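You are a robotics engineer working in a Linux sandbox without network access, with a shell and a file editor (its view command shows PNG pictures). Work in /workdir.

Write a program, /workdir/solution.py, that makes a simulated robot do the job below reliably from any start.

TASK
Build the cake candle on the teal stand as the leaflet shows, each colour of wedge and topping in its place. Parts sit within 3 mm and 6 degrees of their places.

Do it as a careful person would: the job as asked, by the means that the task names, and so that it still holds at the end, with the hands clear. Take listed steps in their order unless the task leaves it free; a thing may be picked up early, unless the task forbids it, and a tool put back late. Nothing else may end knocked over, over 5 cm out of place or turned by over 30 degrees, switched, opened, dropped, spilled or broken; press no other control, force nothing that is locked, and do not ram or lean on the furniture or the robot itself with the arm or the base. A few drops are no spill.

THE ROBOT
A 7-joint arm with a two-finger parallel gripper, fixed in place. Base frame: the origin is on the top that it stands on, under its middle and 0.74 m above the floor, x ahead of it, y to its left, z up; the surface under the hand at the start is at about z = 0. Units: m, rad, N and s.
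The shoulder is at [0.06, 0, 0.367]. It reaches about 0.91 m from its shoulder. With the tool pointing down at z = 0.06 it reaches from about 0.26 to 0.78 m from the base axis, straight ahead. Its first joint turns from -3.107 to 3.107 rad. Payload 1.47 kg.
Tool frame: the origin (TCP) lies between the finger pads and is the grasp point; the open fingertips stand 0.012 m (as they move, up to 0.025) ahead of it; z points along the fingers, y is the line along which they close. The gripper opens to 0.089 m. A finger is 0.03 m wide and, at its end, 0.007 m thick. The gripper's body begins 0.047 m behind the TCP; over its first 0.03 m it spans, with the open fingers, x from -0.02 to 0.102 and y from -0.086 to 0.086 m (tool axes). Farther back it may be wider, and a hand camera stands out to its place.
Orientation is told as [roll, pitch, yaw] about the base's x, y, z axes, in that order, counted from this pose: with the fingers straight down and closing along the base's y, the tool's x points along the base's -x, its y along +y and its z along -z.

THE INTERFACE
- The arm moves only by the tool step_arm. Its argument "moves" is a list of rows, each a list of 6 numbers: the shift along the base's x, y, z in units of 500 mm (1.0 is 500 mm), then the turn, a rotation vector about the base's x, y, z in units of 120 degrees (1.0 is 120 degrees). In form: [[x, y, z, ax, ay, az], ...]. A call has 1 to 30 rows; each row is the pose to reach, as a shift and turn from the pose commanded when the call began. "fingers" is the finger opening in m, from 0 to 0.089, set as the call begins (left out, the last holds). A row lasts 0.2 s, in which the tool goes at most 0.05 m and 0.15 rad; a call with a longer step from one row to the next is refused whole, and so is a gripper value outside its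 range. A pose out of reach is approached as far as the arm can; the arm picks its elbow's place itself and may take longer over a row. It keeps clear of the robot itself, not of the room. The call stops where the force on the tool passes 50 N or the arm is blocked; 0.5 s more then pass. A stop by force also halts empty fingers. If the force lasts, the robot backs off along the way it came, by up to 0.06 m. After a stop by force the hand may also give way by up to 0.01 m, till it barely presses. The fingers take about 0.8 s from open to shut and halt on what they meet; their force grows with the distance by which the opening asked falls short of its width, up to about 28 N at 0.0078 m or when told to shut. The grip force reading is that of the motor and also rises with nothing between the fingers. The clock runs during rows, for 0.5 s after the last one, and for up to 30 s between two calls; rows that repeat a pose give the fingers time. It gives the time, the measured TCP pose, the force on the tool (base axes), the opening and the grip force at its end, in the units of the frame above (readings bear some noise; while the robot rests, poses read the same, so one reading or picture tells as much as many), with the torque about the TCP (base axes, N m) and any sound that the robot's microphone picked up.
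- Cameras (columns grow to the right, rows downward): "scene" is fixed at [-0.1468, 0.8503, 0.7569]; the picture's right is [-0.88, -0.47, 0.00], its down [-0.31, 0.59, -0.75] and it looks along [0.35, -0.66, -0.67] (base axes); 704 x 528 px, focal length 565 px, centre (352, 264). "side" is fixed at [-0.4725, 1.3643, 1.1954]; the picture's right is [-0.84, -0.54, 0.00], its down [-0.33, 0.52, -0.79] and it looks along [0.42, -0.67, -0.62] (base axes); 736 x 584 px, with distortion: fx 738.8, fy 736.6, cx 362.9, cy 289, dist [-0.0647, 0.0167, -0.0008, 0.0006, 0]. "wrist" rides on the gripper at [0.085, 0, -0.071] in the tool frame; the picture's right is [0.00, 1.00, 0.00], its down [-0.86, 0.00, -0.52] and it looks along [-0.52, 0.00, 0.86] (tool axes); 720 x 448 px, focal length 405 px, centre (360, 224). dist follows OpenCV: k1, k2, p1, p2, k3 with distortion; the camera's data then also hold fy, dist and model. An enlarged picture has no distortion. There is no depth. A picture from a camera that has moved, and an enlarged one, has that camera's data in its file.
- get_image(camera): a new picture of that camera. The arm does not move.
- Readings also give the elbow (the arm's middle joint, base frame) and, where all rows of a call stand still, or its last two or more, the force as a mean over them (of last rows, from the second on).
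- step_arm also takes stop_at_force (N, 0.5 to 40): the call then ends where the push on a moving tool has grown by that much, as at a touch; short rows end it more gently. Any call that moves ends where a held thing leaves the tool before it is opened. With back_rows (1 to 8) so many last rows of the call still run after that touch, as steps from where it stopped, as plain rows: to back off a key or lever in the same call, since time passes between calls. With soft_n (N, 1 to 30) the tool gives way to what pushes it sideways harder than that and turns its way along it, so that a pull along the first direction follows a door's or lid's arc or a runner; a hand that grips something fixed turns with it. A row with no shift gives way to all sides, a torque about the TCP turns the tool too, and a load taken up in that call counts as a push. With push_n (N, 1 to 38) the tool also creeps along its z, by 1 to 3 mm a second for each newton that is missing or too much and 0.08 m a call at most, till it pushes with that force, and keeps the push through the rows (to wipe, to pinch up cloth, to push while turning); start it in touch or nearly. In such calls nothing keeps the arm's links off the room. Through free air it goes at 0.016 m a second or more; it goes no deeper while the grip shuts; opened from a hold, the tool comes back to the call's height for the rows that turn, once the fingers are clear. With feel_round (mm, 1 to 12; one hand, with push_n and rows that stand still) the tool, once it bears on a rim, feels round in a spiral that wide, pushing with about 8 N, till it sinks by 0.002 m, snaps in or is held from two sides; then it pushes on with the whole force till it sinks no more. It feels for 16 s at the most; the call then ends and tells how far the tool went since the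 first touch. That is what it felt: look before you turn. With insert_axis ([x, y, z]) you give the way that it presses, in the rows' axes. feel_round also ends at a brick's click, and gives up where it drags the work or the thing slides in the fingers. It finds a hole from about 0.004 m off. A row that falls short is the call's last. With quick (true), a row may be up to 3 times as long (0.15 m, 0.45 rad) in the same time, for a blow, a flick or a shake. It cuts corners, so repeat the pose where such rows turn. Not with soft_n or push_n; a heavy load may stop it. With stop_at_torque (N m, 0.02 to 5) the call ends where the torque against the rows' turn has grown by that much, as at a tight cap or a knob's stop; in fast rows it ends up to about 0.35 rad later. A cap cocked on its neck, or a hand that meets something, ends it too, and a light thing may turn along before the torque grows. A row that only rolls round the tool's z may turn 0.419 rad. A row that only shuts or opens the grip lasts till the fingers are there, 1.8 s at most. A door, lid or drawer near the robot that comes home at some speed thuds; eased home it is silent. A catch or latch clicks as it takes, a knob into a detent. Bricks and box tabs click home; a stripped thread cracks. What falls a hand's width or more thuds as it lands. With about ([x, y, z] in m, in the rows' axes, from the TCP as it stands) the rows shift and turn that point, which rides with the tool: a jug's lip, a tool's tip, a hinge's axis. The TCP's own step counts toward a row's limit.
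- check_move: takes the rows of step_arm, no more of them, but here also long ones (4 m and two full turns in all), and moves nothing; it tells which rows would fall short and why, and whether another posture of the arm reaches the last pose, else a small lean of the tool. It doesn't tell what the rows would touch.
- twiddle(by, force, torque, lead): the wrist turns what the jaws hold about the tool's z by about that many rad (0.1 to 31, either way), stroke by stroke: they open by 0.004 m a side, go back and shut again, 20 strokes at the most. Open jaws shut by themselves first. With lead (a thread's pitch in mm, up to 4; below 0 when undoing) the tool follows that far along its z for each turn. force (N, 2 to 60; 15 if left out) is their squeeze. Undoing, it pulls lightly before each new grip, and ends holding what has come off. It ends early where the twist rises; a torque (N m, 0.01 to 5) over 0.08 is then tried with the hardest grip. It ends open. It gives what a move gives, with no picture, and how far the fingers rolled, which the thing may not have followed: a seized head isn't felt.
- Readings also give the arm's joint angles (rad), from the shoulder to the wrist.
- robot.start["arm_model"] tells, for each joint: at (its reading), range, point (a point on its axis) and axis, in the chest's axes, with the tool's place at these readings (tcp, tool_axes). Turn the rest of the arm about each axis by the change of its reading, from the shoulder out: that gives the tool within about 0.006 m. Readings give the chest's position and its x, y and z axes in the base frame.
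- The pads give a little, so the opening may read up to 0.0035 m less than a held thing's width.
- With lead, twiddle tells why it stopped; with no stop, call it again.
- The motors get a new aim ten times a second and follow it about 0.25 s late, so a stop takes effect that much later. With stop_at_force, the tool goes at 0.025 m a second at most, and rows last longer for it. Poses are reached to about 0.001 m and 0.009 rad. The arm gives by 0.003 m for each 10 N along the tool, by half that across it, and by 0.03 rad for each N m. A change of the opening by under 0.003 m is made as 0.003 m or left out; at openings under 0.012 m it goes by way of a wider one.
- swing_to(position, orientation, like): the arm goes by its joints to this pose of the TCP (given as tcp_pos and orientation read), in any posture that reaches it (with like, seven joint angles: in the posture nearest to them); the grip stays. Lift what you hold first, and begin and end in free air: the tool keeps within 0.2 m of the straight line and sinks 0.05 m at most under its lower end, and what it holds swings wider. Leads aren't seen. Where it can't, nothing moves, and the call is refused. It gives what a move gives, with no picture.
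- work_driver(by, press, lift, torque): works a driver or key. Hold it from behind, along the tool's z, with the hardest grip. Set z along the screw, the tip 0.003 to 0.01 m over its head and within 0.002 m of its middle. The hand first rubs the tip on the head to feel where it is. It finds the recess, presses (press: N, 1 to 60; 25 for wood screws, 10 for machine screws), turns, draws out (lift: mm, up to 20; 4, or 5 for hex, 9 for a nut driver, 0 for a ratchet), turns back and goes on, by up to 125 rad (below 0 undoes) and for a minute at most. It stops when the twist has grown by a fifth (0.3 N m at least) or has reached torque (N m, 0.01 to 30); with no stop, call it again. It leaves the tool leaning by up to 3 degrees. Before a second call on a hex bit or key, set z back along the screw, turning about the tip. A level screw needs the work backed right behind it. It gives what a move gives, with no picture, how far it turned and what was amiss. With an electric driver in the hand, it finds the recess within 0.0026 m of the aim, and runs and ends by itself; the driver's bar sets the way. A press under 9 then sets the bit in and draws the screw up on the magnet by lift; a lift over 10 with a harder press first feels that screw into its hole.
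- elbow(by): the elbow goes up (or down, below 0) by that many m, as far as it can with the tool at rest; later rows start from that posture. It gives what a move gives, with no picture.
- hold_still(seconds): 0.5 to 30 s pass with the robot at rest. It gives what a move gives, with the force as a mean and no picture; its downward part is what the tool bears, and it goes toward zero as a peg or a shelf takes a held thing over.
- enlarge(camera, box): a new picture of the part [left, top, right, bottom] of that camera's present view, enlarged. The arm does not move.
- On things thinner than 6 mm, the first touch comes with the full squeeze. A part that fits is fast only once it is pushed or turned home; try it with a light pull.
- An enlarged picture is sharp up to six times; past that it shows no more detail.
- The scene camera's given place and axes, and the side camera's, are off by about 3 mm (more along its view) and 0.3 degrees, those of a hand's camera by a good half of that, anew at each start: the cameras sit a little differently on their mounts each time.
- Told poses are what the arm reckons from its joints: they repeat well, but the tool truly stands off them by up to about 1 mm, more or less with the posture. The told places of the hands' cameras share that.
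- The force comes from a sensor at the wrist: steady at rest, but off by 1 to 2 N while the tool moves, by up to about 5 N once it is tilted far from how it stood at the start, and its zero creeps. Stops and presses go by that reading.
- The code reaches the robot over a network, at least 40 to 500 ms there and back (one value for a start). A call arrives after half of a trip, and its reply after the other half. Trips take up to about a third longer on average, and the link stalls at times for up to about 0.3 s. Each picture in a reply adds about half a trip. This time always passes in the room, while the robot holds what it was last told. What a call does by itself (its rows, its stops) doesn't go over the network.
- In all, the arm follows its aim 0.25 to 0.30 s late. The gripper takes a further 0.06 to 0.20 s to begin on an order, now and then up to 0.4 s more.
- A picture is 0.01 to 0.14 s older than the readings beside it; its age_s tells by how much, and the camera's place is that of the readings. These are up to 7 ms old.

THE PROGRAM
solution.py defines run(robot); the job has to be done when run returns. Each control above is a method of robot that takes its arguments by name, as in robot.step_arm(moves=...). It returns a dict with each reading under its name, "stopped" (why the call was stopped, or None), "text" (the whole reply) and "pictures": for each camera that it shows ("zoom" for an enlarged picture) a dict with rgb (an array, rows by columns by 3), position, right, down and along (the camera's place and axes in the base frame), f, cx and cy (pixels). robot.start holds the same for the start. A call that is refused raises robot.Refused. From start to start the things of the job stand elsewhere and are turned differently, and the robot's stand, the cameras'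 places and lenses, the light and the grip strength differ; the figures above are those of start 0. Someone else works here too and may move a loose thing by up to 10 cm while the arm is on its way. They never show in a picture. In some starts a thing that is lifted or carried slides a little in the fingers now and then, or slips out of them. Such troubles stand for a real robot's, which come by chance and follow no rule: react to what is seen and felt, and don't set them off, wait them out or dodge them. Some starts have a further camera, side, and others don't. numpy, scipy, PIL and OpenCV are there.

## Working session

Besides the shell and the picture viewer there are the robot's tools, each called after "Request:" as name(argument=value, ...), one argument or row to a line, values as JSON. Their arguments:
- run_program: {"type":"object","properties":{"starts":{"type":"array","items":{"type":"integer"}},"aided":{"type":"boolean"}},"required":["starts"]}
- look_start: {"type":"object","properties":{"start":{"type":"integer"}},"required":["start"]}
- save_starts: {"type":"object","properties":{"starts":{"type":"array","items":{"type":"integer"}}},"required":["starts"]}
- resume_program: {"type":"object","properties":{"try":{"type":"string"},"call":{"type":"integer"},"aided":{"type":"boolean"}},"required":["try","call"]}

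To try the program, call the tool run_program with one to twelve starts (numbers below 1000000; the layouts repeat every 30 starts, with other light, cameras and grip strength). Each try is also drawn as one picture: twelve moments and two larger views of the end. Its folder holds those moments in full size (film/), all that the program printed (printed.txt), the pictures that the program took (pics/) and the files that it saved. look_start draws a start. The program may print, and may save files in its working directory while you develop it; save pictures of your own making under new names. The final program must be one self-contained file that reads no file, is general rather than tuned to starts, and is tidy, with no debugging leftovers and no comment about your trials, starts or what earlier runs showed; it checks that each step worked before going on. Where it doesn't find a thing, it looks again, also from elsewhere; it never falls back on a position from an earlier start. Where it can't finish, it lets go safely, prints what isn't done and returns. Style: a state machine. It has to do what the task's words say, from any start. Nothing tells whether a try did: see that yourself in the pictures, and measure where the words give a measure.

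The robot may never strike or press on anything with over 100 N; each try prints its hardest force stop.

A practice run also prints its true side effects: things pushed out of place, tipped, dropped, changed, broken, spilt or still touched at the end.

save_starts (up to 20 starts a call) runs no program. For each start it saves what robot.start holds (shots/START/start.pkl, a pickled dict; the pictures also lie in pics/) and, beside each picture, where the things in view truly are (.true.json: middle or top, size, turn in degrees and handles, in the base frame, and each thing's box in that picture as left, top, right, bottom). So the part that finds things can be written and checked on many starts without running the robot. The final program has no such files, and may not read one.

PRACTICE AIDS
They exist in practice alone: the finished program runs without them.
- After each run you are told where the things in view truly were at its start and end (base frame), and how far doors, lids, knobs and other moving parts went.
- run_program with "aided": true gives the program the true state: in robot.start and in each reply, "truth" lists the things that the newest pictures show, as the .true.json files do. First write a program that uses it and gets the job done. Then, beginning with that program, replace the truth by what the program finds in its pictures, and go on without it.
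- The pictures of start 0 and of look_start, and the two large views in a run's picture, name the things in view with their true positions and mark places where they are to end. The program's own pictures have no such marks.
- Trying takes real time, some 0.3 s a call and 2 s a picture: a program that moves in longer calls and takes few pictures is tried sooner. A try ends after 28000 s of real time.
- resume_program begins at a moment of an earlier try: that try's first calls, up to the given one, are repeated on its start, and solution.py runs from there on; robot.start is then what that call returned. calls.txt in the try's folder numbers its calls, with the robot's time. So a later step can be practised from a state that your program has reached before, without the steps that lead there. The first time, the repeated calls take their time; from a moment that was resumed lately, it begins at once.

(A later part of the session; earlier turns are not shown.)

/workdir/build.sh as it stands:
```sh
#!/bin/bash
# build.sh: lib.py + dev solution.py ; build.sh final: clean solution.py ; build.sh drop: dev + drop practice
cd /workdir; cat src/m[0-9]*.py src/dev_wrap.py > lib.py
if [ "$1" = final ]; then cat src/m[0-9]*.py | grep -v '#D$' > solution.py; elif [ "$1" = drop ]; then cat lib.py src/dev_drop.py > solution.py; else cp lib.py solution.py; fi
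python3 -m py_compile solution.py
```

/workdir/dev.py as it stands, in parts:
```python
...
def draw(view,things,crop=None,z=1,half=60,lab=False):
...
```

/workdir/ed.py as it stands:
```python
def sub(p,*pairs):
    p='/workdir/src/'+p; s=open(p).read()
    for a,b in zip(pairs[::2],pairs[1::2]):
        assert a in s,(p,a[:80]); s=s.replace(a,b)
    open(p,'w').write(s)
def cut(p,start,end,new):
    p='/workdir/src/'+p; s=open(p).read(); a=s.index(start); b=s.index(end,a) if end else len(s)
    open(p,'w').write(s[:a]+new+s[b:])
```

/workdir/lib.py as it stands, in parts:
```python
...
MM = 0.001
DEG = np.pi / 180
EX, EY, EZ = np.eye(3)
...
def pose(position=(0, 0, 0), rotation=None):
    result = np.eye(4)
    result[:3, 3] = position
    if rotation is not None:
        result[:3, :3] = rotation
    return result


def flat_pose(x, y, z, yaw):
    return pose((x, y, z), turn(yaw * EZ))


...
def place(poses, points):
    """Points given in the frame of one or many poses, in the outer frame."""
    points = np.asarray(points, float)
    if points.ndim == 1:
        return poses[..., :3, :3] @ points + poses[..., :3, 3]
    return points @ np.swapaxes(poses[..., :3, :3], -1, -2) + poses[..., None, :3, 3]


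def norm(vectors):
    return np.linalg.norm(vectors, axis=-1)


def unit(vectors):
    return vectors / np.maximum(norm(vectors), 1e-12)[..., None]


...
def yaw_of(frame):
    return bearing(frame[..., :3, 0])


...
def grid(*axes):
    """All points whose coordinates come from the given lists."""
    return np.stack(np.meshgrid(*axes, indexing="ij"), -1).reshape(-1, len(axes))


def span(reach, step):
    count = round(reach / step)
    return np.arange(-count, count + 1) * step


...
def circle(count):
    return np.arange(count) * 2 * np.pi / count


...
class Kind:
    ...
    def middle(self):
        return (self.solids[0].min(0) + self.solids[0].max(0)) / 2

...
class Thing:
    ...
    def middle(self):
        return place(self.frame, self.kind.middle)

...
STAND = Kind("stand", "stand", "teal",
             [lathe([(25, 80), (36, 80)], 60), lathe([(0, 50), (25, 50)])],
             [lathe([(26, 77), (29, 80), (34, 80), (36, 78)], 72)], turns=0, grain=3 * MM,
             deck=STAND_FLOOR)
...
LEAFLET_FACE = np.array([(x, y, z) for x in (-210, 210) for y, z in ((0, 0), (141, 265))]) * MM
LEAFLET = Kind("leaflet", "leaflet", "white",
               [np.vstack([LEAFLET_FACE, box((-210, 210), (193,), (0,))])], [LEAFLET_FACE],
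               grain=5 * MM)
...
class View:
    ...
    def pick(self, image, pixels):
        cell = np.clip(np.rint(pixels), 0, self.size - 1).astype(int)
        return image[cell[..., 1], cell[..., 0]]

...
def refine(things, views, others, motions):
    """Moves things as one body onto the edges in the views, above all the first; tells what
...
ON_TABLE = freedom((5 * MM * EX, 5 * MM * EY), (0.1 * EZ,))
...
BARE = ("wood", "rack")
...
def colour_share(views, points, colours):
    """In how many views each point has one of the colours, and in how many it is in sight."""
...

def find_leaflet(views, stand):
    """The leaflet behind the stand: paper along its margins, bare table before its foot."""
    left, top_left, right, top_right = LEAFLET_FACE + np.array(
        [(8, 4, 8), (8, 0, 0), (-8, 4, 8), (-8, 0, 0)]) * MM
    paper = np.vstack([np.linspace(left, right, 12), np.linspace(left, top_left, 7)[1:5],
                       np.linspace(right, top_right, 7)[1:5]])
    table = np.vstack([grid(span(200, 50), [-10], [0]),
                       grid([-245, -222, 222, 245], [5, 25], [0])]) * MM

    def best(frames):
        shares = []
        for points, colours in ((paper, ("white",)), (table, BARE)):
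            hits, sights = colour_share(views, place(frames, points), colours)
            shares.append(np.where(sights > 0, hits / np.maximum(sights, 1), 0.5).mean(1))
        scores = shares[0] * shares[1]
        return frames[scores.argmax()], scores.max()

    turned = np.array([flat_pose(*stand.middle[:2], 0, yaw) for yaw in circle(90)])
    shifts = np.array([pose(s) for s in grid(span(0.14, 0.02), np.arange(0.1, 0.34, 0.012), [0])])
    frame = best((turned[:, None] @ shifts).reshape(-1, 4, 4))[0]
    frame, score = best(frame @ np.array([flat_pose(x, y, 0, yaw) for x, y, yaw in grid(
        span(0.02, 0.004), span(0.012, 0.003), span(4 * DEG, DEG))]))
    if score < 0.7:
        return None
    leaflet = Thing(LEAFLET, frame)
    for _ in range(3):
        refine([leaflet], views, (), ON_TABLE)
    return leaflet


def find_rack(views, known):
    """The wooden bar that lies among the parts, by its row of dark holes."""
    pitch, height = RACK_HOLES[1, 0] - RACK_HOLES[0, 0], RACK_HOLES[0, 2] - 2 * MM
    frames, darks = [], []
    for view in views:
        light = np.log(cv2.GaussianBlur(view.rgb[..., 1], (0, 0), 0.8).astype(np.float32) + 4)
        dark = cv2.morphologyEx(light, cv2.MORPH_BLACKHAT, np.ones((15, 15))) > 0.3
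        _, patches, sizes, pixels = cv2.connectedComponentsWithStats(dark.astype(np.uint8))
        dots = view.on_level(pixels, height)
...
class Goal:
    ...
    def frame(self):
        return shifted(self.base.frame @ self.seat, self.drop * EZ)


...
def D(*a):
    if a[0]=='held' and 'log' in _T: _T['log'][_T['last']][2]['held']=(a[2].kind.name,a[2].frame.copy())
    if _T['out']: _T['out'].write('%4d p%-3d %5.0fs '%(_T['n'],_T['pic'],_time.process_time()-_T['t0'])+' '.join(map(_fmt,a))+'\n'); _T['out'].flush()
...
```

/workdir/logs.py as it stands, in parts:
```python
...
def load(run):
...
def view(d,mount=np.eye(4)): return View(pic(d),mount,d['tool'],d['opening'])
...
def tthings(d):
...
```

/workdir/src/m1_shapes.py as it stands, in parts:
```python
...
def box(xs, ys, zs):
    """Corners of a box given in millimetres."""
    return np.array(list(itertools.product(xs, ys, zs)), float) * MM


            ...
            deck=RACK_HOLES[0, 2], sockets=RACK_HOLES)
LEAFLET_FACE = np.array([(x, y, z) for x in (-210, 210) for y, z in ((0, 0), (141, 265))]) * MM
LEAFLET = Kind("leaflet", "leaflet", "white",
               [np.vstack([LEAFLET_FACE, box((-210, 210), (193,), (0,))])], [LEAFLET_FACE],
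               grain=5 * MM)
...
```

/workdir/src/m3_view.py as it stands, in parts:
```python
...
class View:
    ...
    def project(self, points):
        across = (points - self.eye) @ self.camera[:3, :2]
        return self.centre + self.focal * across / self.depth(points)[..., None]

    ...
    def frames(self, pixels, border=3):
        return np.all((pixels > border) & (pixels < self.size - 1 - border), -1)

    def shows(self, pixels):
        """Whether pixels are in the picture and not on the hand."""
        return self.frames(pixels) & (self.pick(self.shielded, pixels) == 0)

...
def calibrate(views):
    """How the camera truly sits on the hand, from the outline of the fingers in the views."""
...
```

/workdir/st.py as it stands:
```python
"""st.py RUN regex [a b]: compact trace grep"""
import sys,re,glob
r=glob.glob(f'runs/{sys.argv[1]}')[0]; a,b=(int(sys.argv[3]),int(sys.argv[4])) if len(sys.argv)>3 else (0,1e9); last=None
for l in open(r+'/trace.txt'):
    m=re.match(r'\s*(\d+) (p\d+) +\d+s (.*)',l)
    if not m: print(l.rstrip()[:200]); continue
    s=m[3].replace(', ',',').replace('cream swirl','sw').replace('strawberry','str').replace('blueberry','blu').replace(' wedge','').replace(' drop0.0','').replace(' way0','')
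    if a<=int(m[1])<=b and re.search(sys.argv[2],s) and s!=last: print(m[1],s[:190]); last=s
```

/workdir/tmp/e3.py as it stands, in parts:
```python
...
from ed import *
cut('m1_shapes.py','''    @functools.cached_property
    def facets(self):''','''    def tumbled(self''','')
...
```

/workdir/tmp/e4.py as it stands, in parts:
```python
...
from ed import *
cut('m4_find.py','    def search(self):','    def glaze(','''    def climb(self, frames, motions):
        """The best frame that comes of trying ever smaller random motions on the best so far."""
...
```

View /workdir/tmp/a.png

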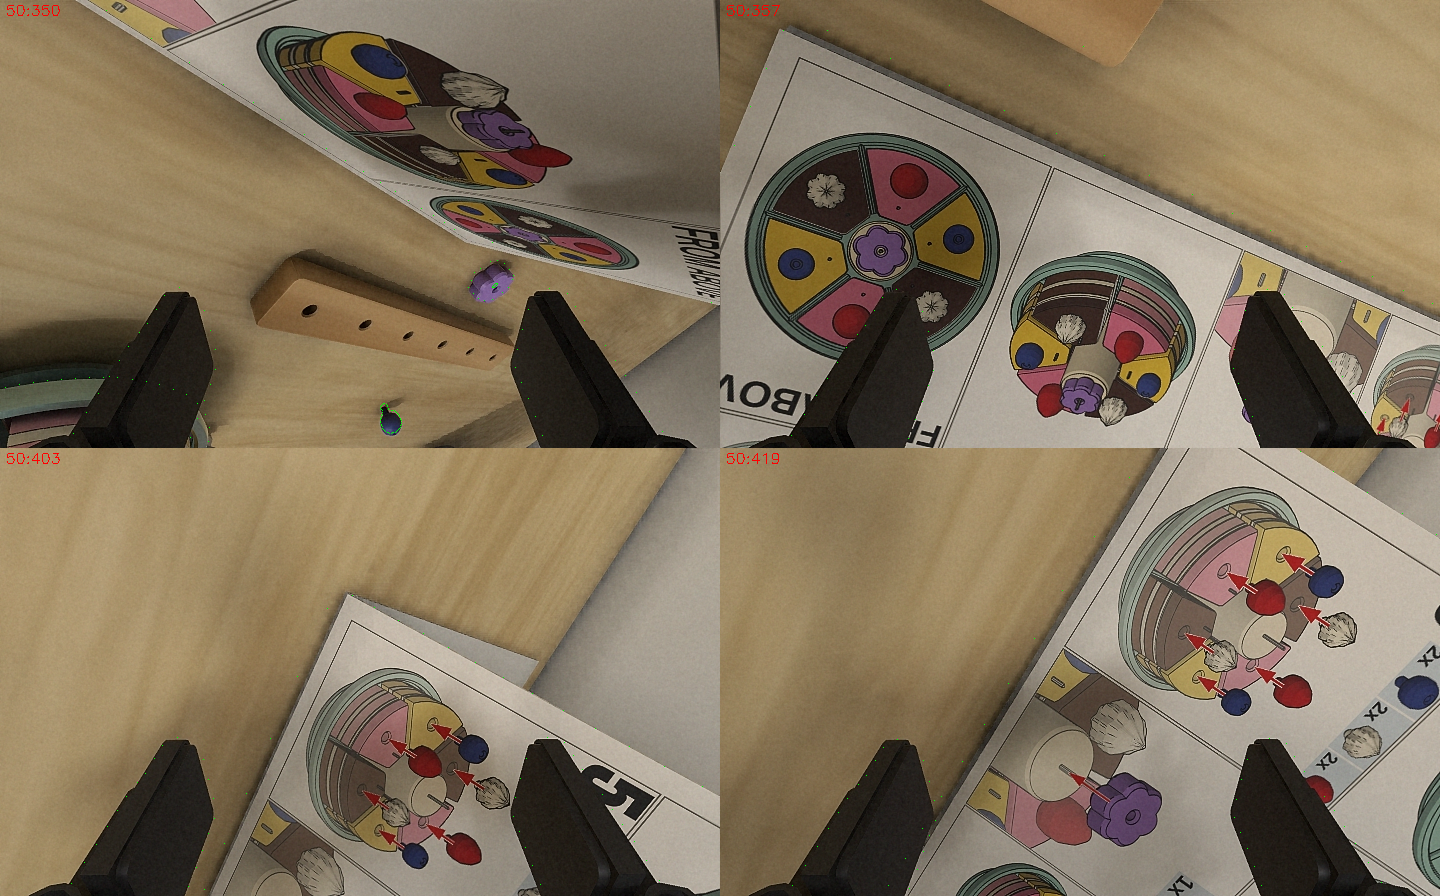

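```bash
cd /workdir && python3 st.py 016_start50 'found|survey|gone|moved' 0 350 | cut -c1-170; grep -h "found\|moved" runs/01[456]*/trace.txt | python3 -c "
import sys,re,numpy as np
for l in sys.stdin:
    m=re.findall(r'ERR (\[[^\]]*\])',l)
    if m and np.linalg.norm(eval(m[-1]))>15: print(l.strip()[:150])
" | head -60
```

```text
9 survey [0.3,0.36,0.49] <stand [500,254,18] t0 y0 ERR [4.7,-0.8,0.0] t0 dy135.2> <leaflet [770,72,132] t0 y-135>
11 survey [0.39,0.39,0.49] <stand [500,254,18] t0 y0 ERR [4.7,-0.8,0.0] t0 dy135.2> <leaflet [762,65,132] t0 y-135>
13 survey [0.57,0.45,0.49] <stand [500,254,18] t0 y0 ERR [4.7,-0.8,0.0] t0 dy135.2> <leaflet [762,65,132] t0 y-135>
15 survey [0.54,0.0,0.49] <stand [500,254,18] t0 y0> <leaflet [762,65,132] t0 y-135 ERR [6.8,-6.1,-0.5] t0 dy-0.6>
17 survey [0.39,0.33,0.49] <stand [500,254,18] t0 y0 ERR [4.7,-0.8,0.0] t0 dy135.2> <leaflet [756,71,132] t0 y-135>
20 survey [0.45,-0.27,0.49] <stand [500,254,18] t0 y0> <leaflet [760,65,132] t0 y-136>
20 found <pink [467,558,24] t0 y-69 ERR [-0.7,0.5,-0.5] t0 dy-0.4>
20 found <pink [348,208,23] t0 y-123 ERR [2.3,0.2,-0.5] t0 dy-0.9>
20 found <brown [430,427,24] t0 y50 ERR [1.0,-0.8,-0.5] t0 dy0.6>
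20 found <brown [327,331,24] t0 y172 ERR [1.9,-0.5,-0.5] t0 dy-0.3>
20 found <yellow [379,-221,23] t0 y-36 ERR [-0.2,2.1,-0.5] t0 dy0.4>
20 found <yellow [584,437,23] t0 y-40 ERR [0.8,-0.0,-0.5] t0 dy0.2>
20 found <candle [749,326,45] t0 y-0 ERR [1.0,1.5,0.0] t0>
20 found <str [322,131,18] t0 y-0 ERR [2.6,-1.2,-0.5] t0>
20 found <str [658,184,18] t0 y-1 ERR [1.1,0.7,-0.5] t0>
20 found <blu [618,304,14] t0 y-0 ERR [0.9,-0.7,0.7] t0>
20 found <blu [317,36,14] t0 y0 ERR [3.1,-1.4,0.7] t0>
20 found <sw [731,171,11] t93 y90 ERR [114.0,-33.9,-5.6] t0>
20 found <sw [632,67,12] t53 y90 ERR [15.0,-137.7,-5.0] t0>
20 found <flower [482,-51,7] t0 y53 ERR [3.1,-2.3,-0.5] t0 dy0.2>
78 moved <sw [731,171,11] t93 y90 ERR [114.0,-33.9,-5.6] t0> <sw [627,209,11] t128 y36 ERR [10.4,4.0,-6.1] t0>
137 gone <sw [627,209,11] t128 y36 ERR [10.4,4.0,-6.1] t0>
228 found <str [394,147,13] t122 y-86 ERR [0.3,2.4,1.0] t122>
180 p38     76s found <cream swirl [-320, 370, 11] t128 y-18 ERR [-465.8, 548.0, -6.1] t0>
198 p45     77s found <yellow wedge [479, 86, 24] t0 y41 ERR [0.6, -18.8, 2.5] t90 dy21.5>
20 p9      29s found <strawberry [913, -302, 13] t122 y-35 ERR [542.1, -250.4, -5.0] t0>
159 p33     69s found <strawberry [909, -273, 13] t122 y-108 ERR [537.8, -221.1, -5.0] t0>
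285 p57    126s found <strawberry [915, -276, 13] t122 y72 ERR [485.4, -107.7, -66.0] t0>
293 p59    127s found <strawberry [913, -284, 13] t122 y93 ERR [483.0, -116.0, -66.0] t0>
299 p61    129s found <strawberry [916, -289, 13] t122 y-20 ERR [485.8, -120.9, -66.0] t0>
306 p63    130s found <strawberry [914, -271, 13] t122 y71 ERR [484.1, -103.2, -66.0] t0>
315 p66    132s found <strawberry [911, -289, 13] t122 y-49 ERR [481.0, -121.2, -66.0] t0>
325 p69    134s found <strawberry [911, -287, 13] t122 y-51 ERR [481.2, -118.9, -66.0] t0>
332 p71    135s found <strawberry [914, -272, 13] t122 y73 ERR [484.2, -103.7, -66.0] t0>
341 p74    138s found <strawberry [911, -289, 13] t122 y-49 ERR [480.9, -121.1, -66.0] t0>
351 p77    140s found <strawberry [910, -287, 13] t122 y-130 ERR [479.9, -118.6, -66.0] t0>
360 p80    142s found <strawberry [922, -268, 13] t122 y78 ERR [491.8, -100.0, -66.0] t0>
368 p82    144s found <strawberry [913, -285, 13] t122 y89 ERR [483.1, -116.6, -66.0] t0>
374 p84    146s found <strawberry [912, -282, 13] t122 y71 ERR [481.9, -114.3, -66.0] t0>
380 p86    147s found <strawberry [916, -288, 13] t122 y-18 ERR [486.3, -120.1, -66.0] t0>
384 p87    149s found <strawberry [930, -262, 13] t122 y-21 ERR [499.8, -93.8, -66.0] t0>
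395 p90    151s found <strawberry [914, -284, 13] t122 y125 ERR [484.3, -116.2, -66.0] t0>
409 p94    155s found <strawberry [912, -314, 13] t122 y-39 ERR [482.2, -146.4, -66.0] t0>
415 p96    157s found <strawberry [926, -281, 13] t122 y74 ERR [495.9, -112.5, -66.0] t0>
424 p99    159s found <strawberry [927, -295, 13] t122 y-17 ERR [497.3, -127.1, -66.0] t0>
433 p102   161s found <strawberry [931, -297, 13] t122 y-17 ERR [501.0, -128.8, -66.0] t0>
439 p103   163s found <strawberry [939, -271, 13] t122 y-38 ERR [509.4, -103.0, -66.0] t0>
20 p9      26s found <cream swirl [731, 171, 11] t93 y90 ERR [114.0, -33.9, -5.6] t0>
20 p9      26s found <cream swirl [632, 67, 12] t53 y90 ERR [15.0, -137.7, -5.0] t0>
398 p83    153s found <cream swirl [831, 271, 11] t93 y54 ERR [385.0, 30.4, -66.6] t0>
416 p88    164s moved <cream swirl [838, 277, 11] t93 y-176 ERR [392.1, 36.0, -66.6] t0> <cream swirl [775, 215, 11] t93 y-164 ERR [329.2, -25.8, -66.
434 p94    171s found <cream swirl [784, 222, 12] t53 y74 ERR [338.5, -18.9, -66.0] t0>
```

```bash
cd /workdir && grep -h "survey" runs/01[3456]*/trace.txt | grep -o "<leaflet.*ERR.*" | awk '{print $8,$9,$10,$13}' | sort | uniq -c | sort -rn | awk '{$1="";print}' | tr '\n' ';' | cut -c1-2500; cat > tmp/m5.py <<'E'
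import sys,time; sys.path.insert(0,'/workdir')
from logs import *
run=sys.argv[1]; P=load(run); V=[view(d) for d in P[:9]]; M=calibrate(V); V=V[:2]+V[4:]
T=[t for d in P for t in tthings(d)]; st=[t for t in T if t.kind is STAND][0]; lf=[t for t in T if t.kind is LEAFLET][0]
L=find_leaflet(V,st); print((np.linalg.inv(lf.frame)@L.frame)[:3,3]/MM)
tiles=[draw(v,[L]) for v in V if v.frames(v.project(L.frame[:3,3]),-100)][:4]
while len(tiles)<4: tiles.append(tiles[0]*0)
cv2.imwrite('tmp/a.png',np.vstack([np.hstack(tiles[:2]),np.hstack(tiles[2:])]))
E
python3 tmp/m5.py 016_start50
```

```text
 [6.8, -6.1, -0.5]; [6.2, 4.0, -0.5]; [6.1, -2.3, -0.5]; [6.0, 4.0, -0.5]; [5.5, 4.1, -0.5]; [4.1, 0.9, -0.5]; [4.0, -5.0, -0.5]; [3.7, -1.8, -0.5]; [3.3, -1.1, -0.5]; [3.1, -0.8, -0.5]; [2.9, 0.4, -0.5]; [2.9, -2.4, -0.5]; [2.8, -0.3, -0.5]; [2.3, 2.2, -0.5]; [2.2, -2.7, -0.5]; [2.2, -2.2, -0.5]; [2.2, -0.2, -0.5]; [2.1, 0.4, -0.5]; [2.1, -2.3, -0.5]; [2.1, -0.4, -0.5]; [2.0, -2.2, -0.5]; [1.9, -3.2, -0.5]; [1.9, -1.4, -0.5]; [1.8, 1.2, -0.5]; [1.2, 7.6, -0.5]; [1.0, -1.0, -0.5]; [0.9, -3.1, -0.5]; [0.8, 2.5, -0.5]; [0.7, -0.0, -0.5]; [0.6, 0.1, -0.5]; [0.6, -0.2, -0.5]; [0.0, -0.3, -0.5]; [-2.0, -1.8, -0.5]; [-2.0, -0.3, -0.5]; [-1.8, -0.4, -0.5]; [-1.1, 0.0, -0.5]; [-1.0, 0.3, -0.5]; [-0.8, 0.3, -0.5]; [-0.7, 1.6, -0.5]; [-0.7, -1.6, -0.5]; [-0.5, -2.5, -0.5];
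[-9.87940600e+00  9.69541170e+00  3.08148791e-30]
```

View /workdir/tmp/a.png

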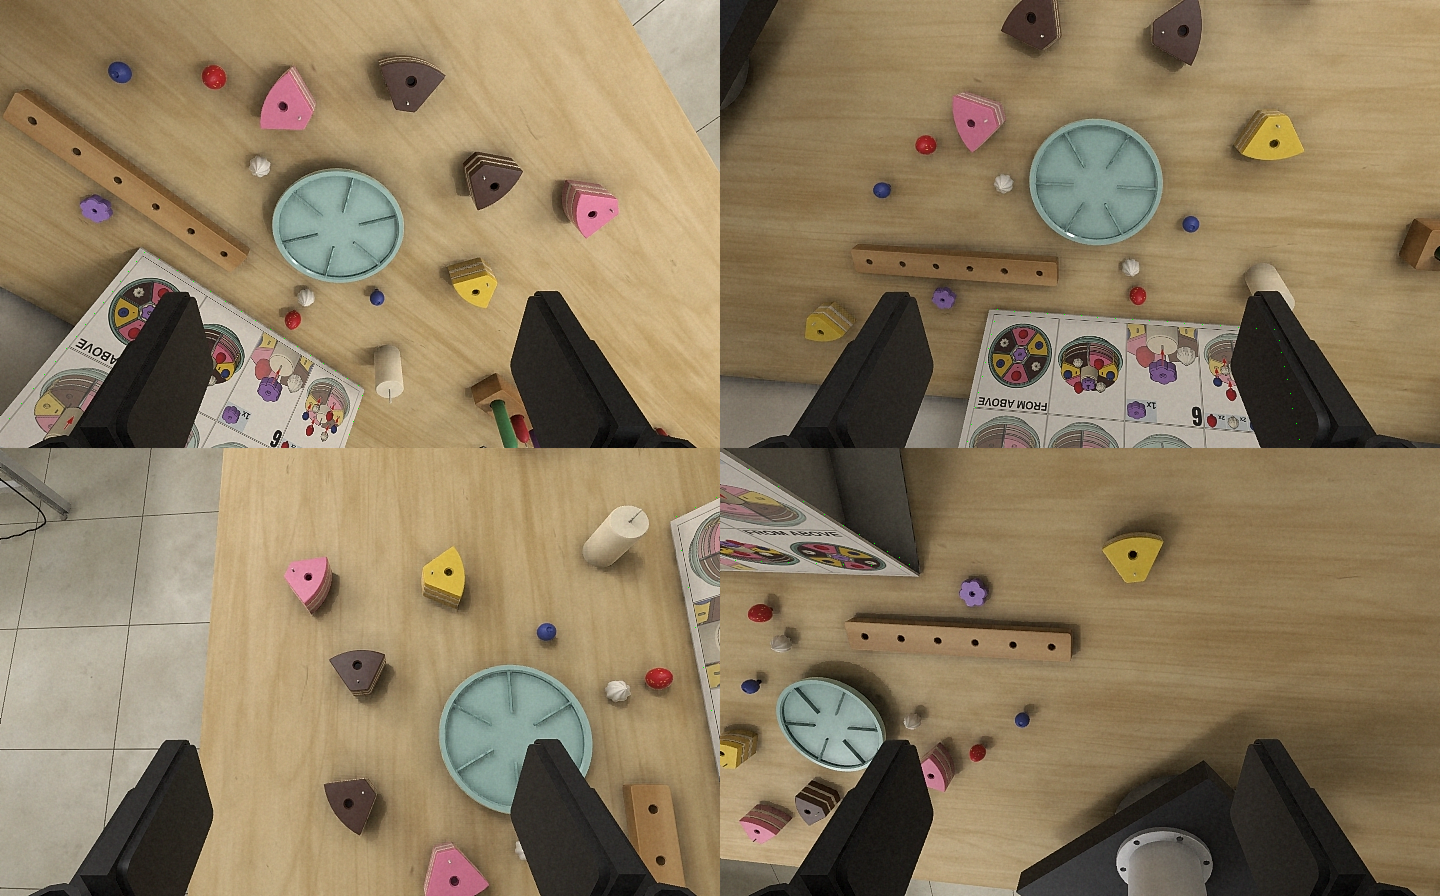

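```bash
cd /workdir && python3 - <<'E'
from ed import *
cut('m4_find.py','def find_leaflet(','def find_rack(','''def find_leaflet(views, stand):
    """The leaflet behind the stand: paper along its margins, bare table before its foot."""
    left, top_left, right, top_right = LEAFLET_FACE

    def best(frames, inset):
        rise = inset * unit(top_left - left)
        paper = np.vstack([np.linspace(left + inset * EX, right - inset * EX, 12) + rise,
                           np.linspace(left, top_left, 13)[1:9] + inset * EX,
                           np.linspace(right, top_right, 13)[1:9] - inset * EX])
        table = np.vstack([np.linspace(left, right, 9) - inset * EY] + [
            foot + grid(way * np.array([inset, 0.035]), [0.002, 0.02], [0])
            for way, foot in ((-1, left), (1, right))])
        shares = []
        for points, colours in ((paper, ("white",)), (table, BARE)):
            hits, sights = colour_share(views, place(frames, points), colours)
            shares.append(np.where(sights > 0, hits / np.maximum(sights, 1), 0.5).mean(1))
        scores = shares[0] * shares[1]
        return frames[scores.argmax()], scores.max()

    turned = np.array([flat_pose(*stand.middle[:2], 0, yaw) for yaw in circle(90)])
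    shifts = np.array([pose(s) for s in grid(span(0.14, 0.02), np.arange(0.1, 0.34, 0.012), [0])])
    frame = best((turned[:, None] @ shifts).reshape(-1, 4, 4), 12 * MM)[0]
    frame, score = best(frame @ np.array([flat_pose(x, y, 0, yaw) for x, y, yaw in grid(
        span(0.027, 0.003), span(0.021, 0.003), span(4 * DEG, DEG))]), 5 * MM)
    if score < 0.6:
        return None
    leaflet = Thing(LEAFLET, frame)
    refine([leaflet], views, (), ON_TABLE)
    D("leaflet", score)  #D
    return leaflet


''')
E
./build.sh; cat > tmp/m6.py <<'E'
import sys,time,glob; sys.path.insert(0,'/workdir')
from logs import *
import lib
sc=[0]
lib.D=lambda *a: sc.__setitem__(0,a[1])
for r in [r for p in sys.argv[1:] for r in sorted(glob.glob(f'runs/{p}*'))]:
    run=r[5:]; P=load(run); V=[view(d) for d in P[:9]]; M=calibrate(V); V=V[:2]+V[4:]
    T=[t for d in P for t in tthings(d)]; st=[t for t in T if t.kind is STAND][0]; lf=[t for t in T if t.kind is LEAFLET]
    if not lf: continue
    o=[]
    for k in (2,4,7):
        L=find_leaflet(V[:k],st)
        if L is None: o.append('None'); continue
        E=np.linalg.inv(lf[0].frame)@L.frame; o.append('%.2f %5.1f %5.1f %4.1f'%(sc[0],E[0,3]/MM,E[1,3]/MM,yaw_of(E)/DEG))
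    print(run,' | '.join(o),flush=True)
E
python3 tmp/m6.py 016 015 014
```

```text
016_start168 0.86   1.9   6.7  0.6 | 0.86   2.0   7.1  0.6 | 0.96   1.6   6.8  0.5
016_start45 0.86  -0.1   0.8  0.1 | 0.94  -1.4   1.0  0.1 | 0.92  -2.6   0.8  0.1
016_start47 0.79  -7.8   3.8 -0.1 | 0.73   0.1   3.3  0.1 | 0.86  -0.3   2.9  0.1
016_start50 0.84  -1.8   9.6 -0.6 | 0.86  -1.3   9.1 -0.6 | 0.75  -2.3   7.5 -1.6
016_start51 0.71   3.5   3.9  0.3 | 0.82   3.0   3.8  0.3 | 0.87   2.4   3.2  0.1
016_start52 0.92   0.7   0.6  0.2 | 0.89  -0.2   0.2  0.1 | 0.92  -0.1   0.2  0.1
016_start53 None | 0.85  -0.2   5.1 -0.2 | 0.86   0.8   1.7 -0.2
016_start55 0.91   7.6   3.0  0.3 | 0.85   0.9   1.7  0.4 | 0.91  -0.4   2.3  0.1
016_start56 0.94  -0.5   2.3 -0.4 | 0.88  -0.7   2.2 -0.5 | 0.92  -2.3   2.0 -0.8
016_start57 0.64  -2.4   6.7  0.1 | 0.87  -0.8   4.2  0.2 | 0.91   0.6   3.8  0.4
016_start58 0.82   0.4   1.0 -0.1 | 0.94   0.2   1.1 -0.1 | 0.89   0.2   1.2 -0.1
016_start59 0.91  -0.7   0.6 -0.2 | 0.86  -0.8   0.8 -0.2 | 0.87  -1.0   1.0 -0.3
015_start122 0.77   1.2   1.2 -0.1 | 0.87   0.9   1.2 -0.1 | 0.91   0.8   1.4 -0.1
015_start124 0.81   3.6   2.2  0.6 | 0.79   3.5   1.8  0.5 | 0.84   1.5   1.6  0.1
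015_start128 0.72   0.5   2.2  0.2 | 0.94   1.9   2.2  0.3 | 0.94   1.3   2.4  0.2
015_start131 0.94   2.1   2.5  0.3 | 0.94   2.2   2.8  0.3 | 0.95   2.2   2.8  0.4
015_start132 0.94  -0.6   2.6 -0.2 | 0.92  -0.5   2.8 -0.1 | 0.95  -0.8   2.5 -0.2
015_start133 0.63  -0.1   4.9 -0.0 | 0.86   1.0   1.5 -0.1 | 0.88   0.8   0.4 -0.1
015_start134 0.71   2.7   2.2  0.3 | 0.76   2.4   2.2  0.3 | 0.76   2.3   1.9  0.3
015_start168 0.86   1.8   6.8  0.7 | 0.87   1.9   7.1  0.6 | 0.87   1.8   6.7  0.7
014_start104 0.75   1.9   1.8  0.3 | 0.77   1.6   1.9  0.3 | 0.84  -6.0   1.9  0.2
014_start109 0.91   0.6   3.7 -0.2 | 0.92   0.6   3.6 -0.2 | 0.93   0.6   3.9 -0.3
014_start138 0.82  -0.9  -1.9  0.4 | 0.83  -0.7  -1.8  0.4 | 0.84  -0.3  -1.5  0.3
014_start90 0.88  -0.7   2.0  0.0 | 0.88  -0.7   2.0  0.0 | 0.90  -0.3   2.1  0.0
014_start93 0.72  -8.4   2.7  0.1 | 0.87  -2.1   3.1  0.1 | 0.94  -1.4   2.3  0.1
014_start96 0.77   0.8   5.8 -0.5 | 0.83  -7.4   3.8 -0.6 | 0.91  -7.7   3.5 -0.6
014_start97 0.76  11.4   0.0 -0.1 | 0.85   0.2   0.3 -0.1 | 0.86   0.2   0.3 -0.1
014_start99 0.84   1.7   6.3  0.1 | 0.83   1.3   6.2  0.0 | 0.85  -0.3   3.7 -0.8
```

```bash
cd /workdir && cat > tmp/m5.py <<'E'
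import sys,time; sys.path.insert(0,'/workdir')
from logs import *
rows=[]
for run in sys.argv[1:]:
    P=load(run); V=[view(d) for d in P[:9]]; M=calibrate(V); V=V[:2]+V[4:]
    T=[t for d in P for t in tthings(d)]; st=[t for t in T if t.kind is STAND][0]; lf=[t for t in T if t.kind is LEAFLET][0]
    print([t for d in P for t in d['truth'] if t['name']=='leaflet'][0])
    L=find_leaflet(V,st); print((np.linalg.inv(lf.frame)@L.frame)[:3,3]/MM); tiles=[]
    for v in V:
        for c in LEAFLET_FACE[[0,2]]:
            p=place(L.frame,c)
            if v.shows(v.project(p)) and len(tiles)<4:
                im=draw(v,[],p,4,42); o=np.round(v.project(p))-42
                for th,col in((L,(0,255,0)),(lf,(0,0,255))):
                    q=(v.project(place(th.frame,LEAFLET_FACE[[1,0,2,3]]))-o+.5)*4-.5; cv2.polylines(im,[q.round().astype(np.int32)],False,col,1)
                tiles.append(im)
    while len(tiles)<4: tiles.append(tiles[0]*0)
    rows.append(np.hstack(tiles))
cv2.imwrite('tmp/a.png',np.vstack(rows))
E
python3 tmp/m5.py 016_start50 016_start168
```

```text
{'name': 'leaflet', 'centre': [0.755, 0.071, 0.133], 'size': [0.42, 0.193, 0.265], 'yaw': -134.0, 'tilt': 0, 'foot_top_z': [0.0, 0.265]}
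[-2.29069152  7.46941944  0.        ]
{'name': 'leaflet', 'centre': [0.718, 0.024, 0.133], 'size': [0.42, 0.193, 0.265], 'yaw': -48.0, 'tilt': 0, 'foot_top_z': [0.0, 0.265]}
[ 1.60269870e+00  6.82359244e+00 -2.77555756e-14]
```

View /workdir/tmp/a.png

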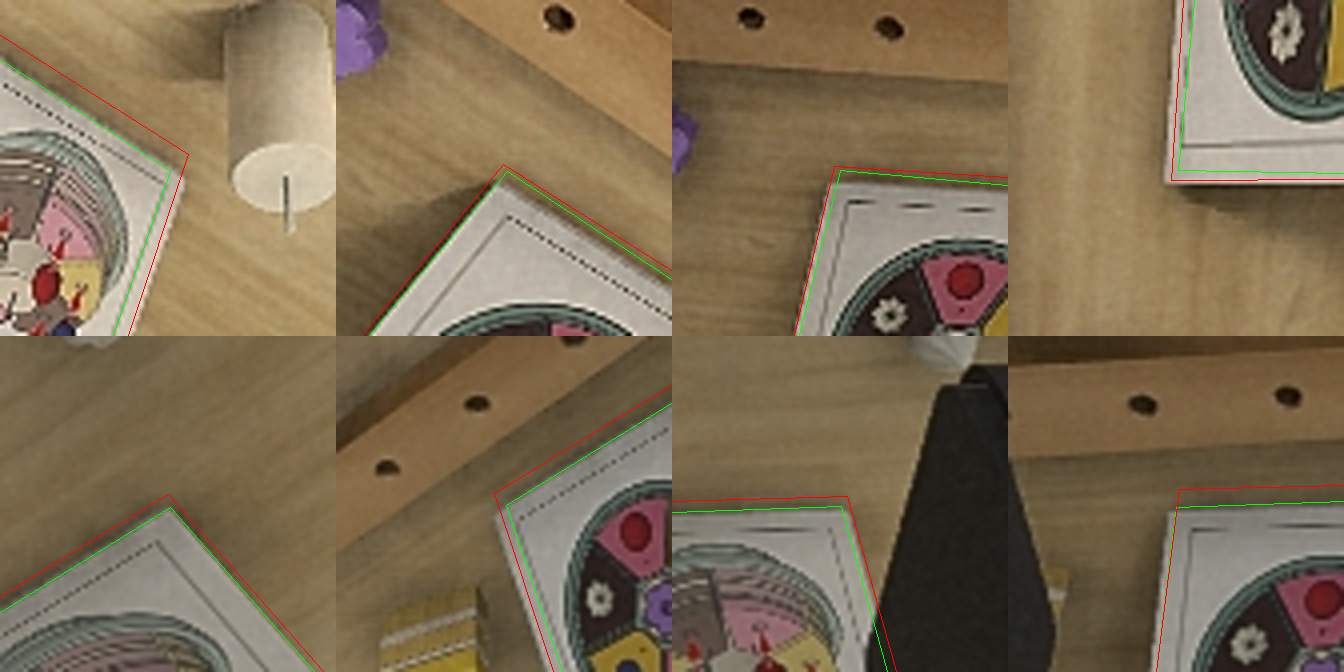

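```bash
cd /workdir && cat > tmp/m7.py <<'E'
import sys,time,glob; sys.path.insert(0,'/workdir')
from logs import *
import lib
S=[]
for r in sorted(glob.glob('runs/016*'))+sorted(glob.glob('runs/014*')):
    P=load(r[5:]); V=[view(d) for d in P[:9]]; M=calibrate(V); V=V[:2]+V[4:]
    T=[t for d in P for t in tthings(d)]; lf=[t for t in T if t.kind is LEAFLET]
    if not lf: continue
    lf=lf[0]; rows=[]
    # white edge along the foot: for each view find y at z=0 where the white begins
    for v in V:
        for x in (-150,-50,50,150):
            ys=np.arange(-15,25,.5); pts=place(lf.frame,np.c_[np.full(len(ys),x),ys,0*ys]*MM); px=v.project(pts)
            if not v.shows(px).all(): continue
            c=v.pick(v.rgb,px).astype(float); w=c[:,2]/c.sum(1)*np.minimum(c.sum(1)/c.sum(1)[:8].mean(),1); k=np.argmax(w>(w[:8].mean()+w.max())/2)
            e=place(np.linalg.inv(lf.frame),v.eye)
            if e[1]<0.1: S.append((ys[k],-e[1]/e[2]))
S=np.array(S); A=np.c_[np.ones(len(S)),S[:,1]]; w=np.ones(len(S))
for _ in range(5):
    p=np.linalg.lstsq(A*w[:,None],S[:,0]*w,rcond=None)[0]; w=1/np.sqrt(1+((S[:,0]-A@p)/2)**2)
print(len(S),'y0,z0',p,np.median(abs(S[:,0]-A@p)))
E
python3 tmp/m7.py
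```

```text
239 y0,z0 [0.14887788 4.90415579] 1.2516201828729367
```

```bash
cd /workdir && python3 - <<'E'
from ed import *
sub('m1_shapes.py','for y, z in ((0, 0), (141, 265))]) * MM','for y, z in ((0, 5), (141, 265))]) * MM',
 '[np.vstack([LEAFLET_FACE, box((-210, 210), (193,), (0,))])]','[np.vstack([LEAFLET_FACE, box((-210, 210), (0, 193), (0,))])]')
sub('m4_find.py','''        table = np.vstack([np.linspace(left, right, 9) - inset * EY] + [
            foot + grid(way * np.array([inset, 0.035]), [0.002, 0.02], [0])
            for way, foot in ((-1, left), (1, right))])
''','''        table = np.vstack([np.linspace(left, right, 9) - inset * EY] + [
            foot + grid(way * np.array([inset, 0.035]), [0.002, 0.02], [0])
            for way, foot in ((-1, left), (1, right))]) * (1, 1, 0)
''')
E
./build.sh; python3 tmp/m6.py 016 014
```

```text
016_start168 0.86   2.5   2.2  0.5 | 0.88   2.5   2.8  0.5 | 0.96   2.0   2.4  0.4
016_start45 0.86   0.1  -2.5  0.1 | 0.94  -0.6  -2.1 -0.1 | 0.92  -1.7  -1.0  0.1
016_start47 0.74  -1.6   0.1 -0.1 | 0.73  -0.1   1.4  0.2 | 0.86  -0.4   1.7  0.2
016_start50 0.84  -1.9   4.8 -0.5 | 0.84  -1.5   4.6 -0.5 | 0.81  -1.8   4.5 -0.6
016_start51 0.70   0.9  -1.1  0.3 | 0.82   1.0  -0.0  0.0 | 0.87   1.6   0.9  0.1
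016_start52 0.92   0.5  -2.1  0.2 | 0.89   0.3  -1.7  0.2 | 0.93   0.2  -1.5  0.2
016_start53 None | 0.85   1.1   2.1  0.4 | 0.85   2.1   0.4  0.5
016_start55 0.91   0.8  -0.3  0.2 | 0.85   1.1  -0.2  0.3 | 0.91   0.1   0.2  0.2
016_start56 0.94  -0.9  -0.0 -0.5 | 0.91  -1.2  -0.1 -0.5 | 0.93  -1.7   0.0 -0.5
016_start57 0.64   0.1   1.5  0.1 | 0.88   0.1   1.3  0.2 | 0.92   0.7   1.0  0.3
016_start58 0.82   0.3  -0.8 -0.1 | 0.94   0.0  -0.7 -0.1 | 0.89   0.1  -0.4 -0.1
016_start59 0.91  -0.8  -0.6 -0.3 | 0.86  -0.9  -0.6 -0.3 | 0.87  -1.3  -0.3 -0.4
014_start104 0.75  -6.6  -0.0  0.2 | 0.77   1.1   0.1  0.2 | 0.84   1.5   1.0  0.4
014_start109 0.89  -0.0   0.5 -0.4 | 0.92  -0.0   0.5 -0.4 | 0.95   0.1   0.9 -0.3
014_start138 0.82  -1.6  -2.5  0.3 | 0.86  -1.3  -2.4  0.4 | 0.84  -1.0  -2.1  0.3
014_start90 0.88  -0.5  -0.2  0.0 | 0.88  -0.5  -0.2  0.0 | 0.90  -0.3  -0.2  0.1
014_start93 0.72  -9.7  -2.8  0.1 | 0.86  -1.9  -1.9 -0.2 | 0.93  -1.5   0.5 -0.1
014_start96 0.75  -0.4   1.2 -0.5 | 0.83  -0.4   0.9 -0.5 | 0.90  -0.3   0.7 -0.5
014_start97 0.75  -5.8   0.2 -0.2 | 0.83  -5.8   0.4 -0.2 | 0.84  -5.8   0.3 -0.2
014_start99 0.84   0.7   2.4 -0.1 | 0.85   0.8   2.3 -0.1 | 0.86   0.6   2.0 -0.2
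```

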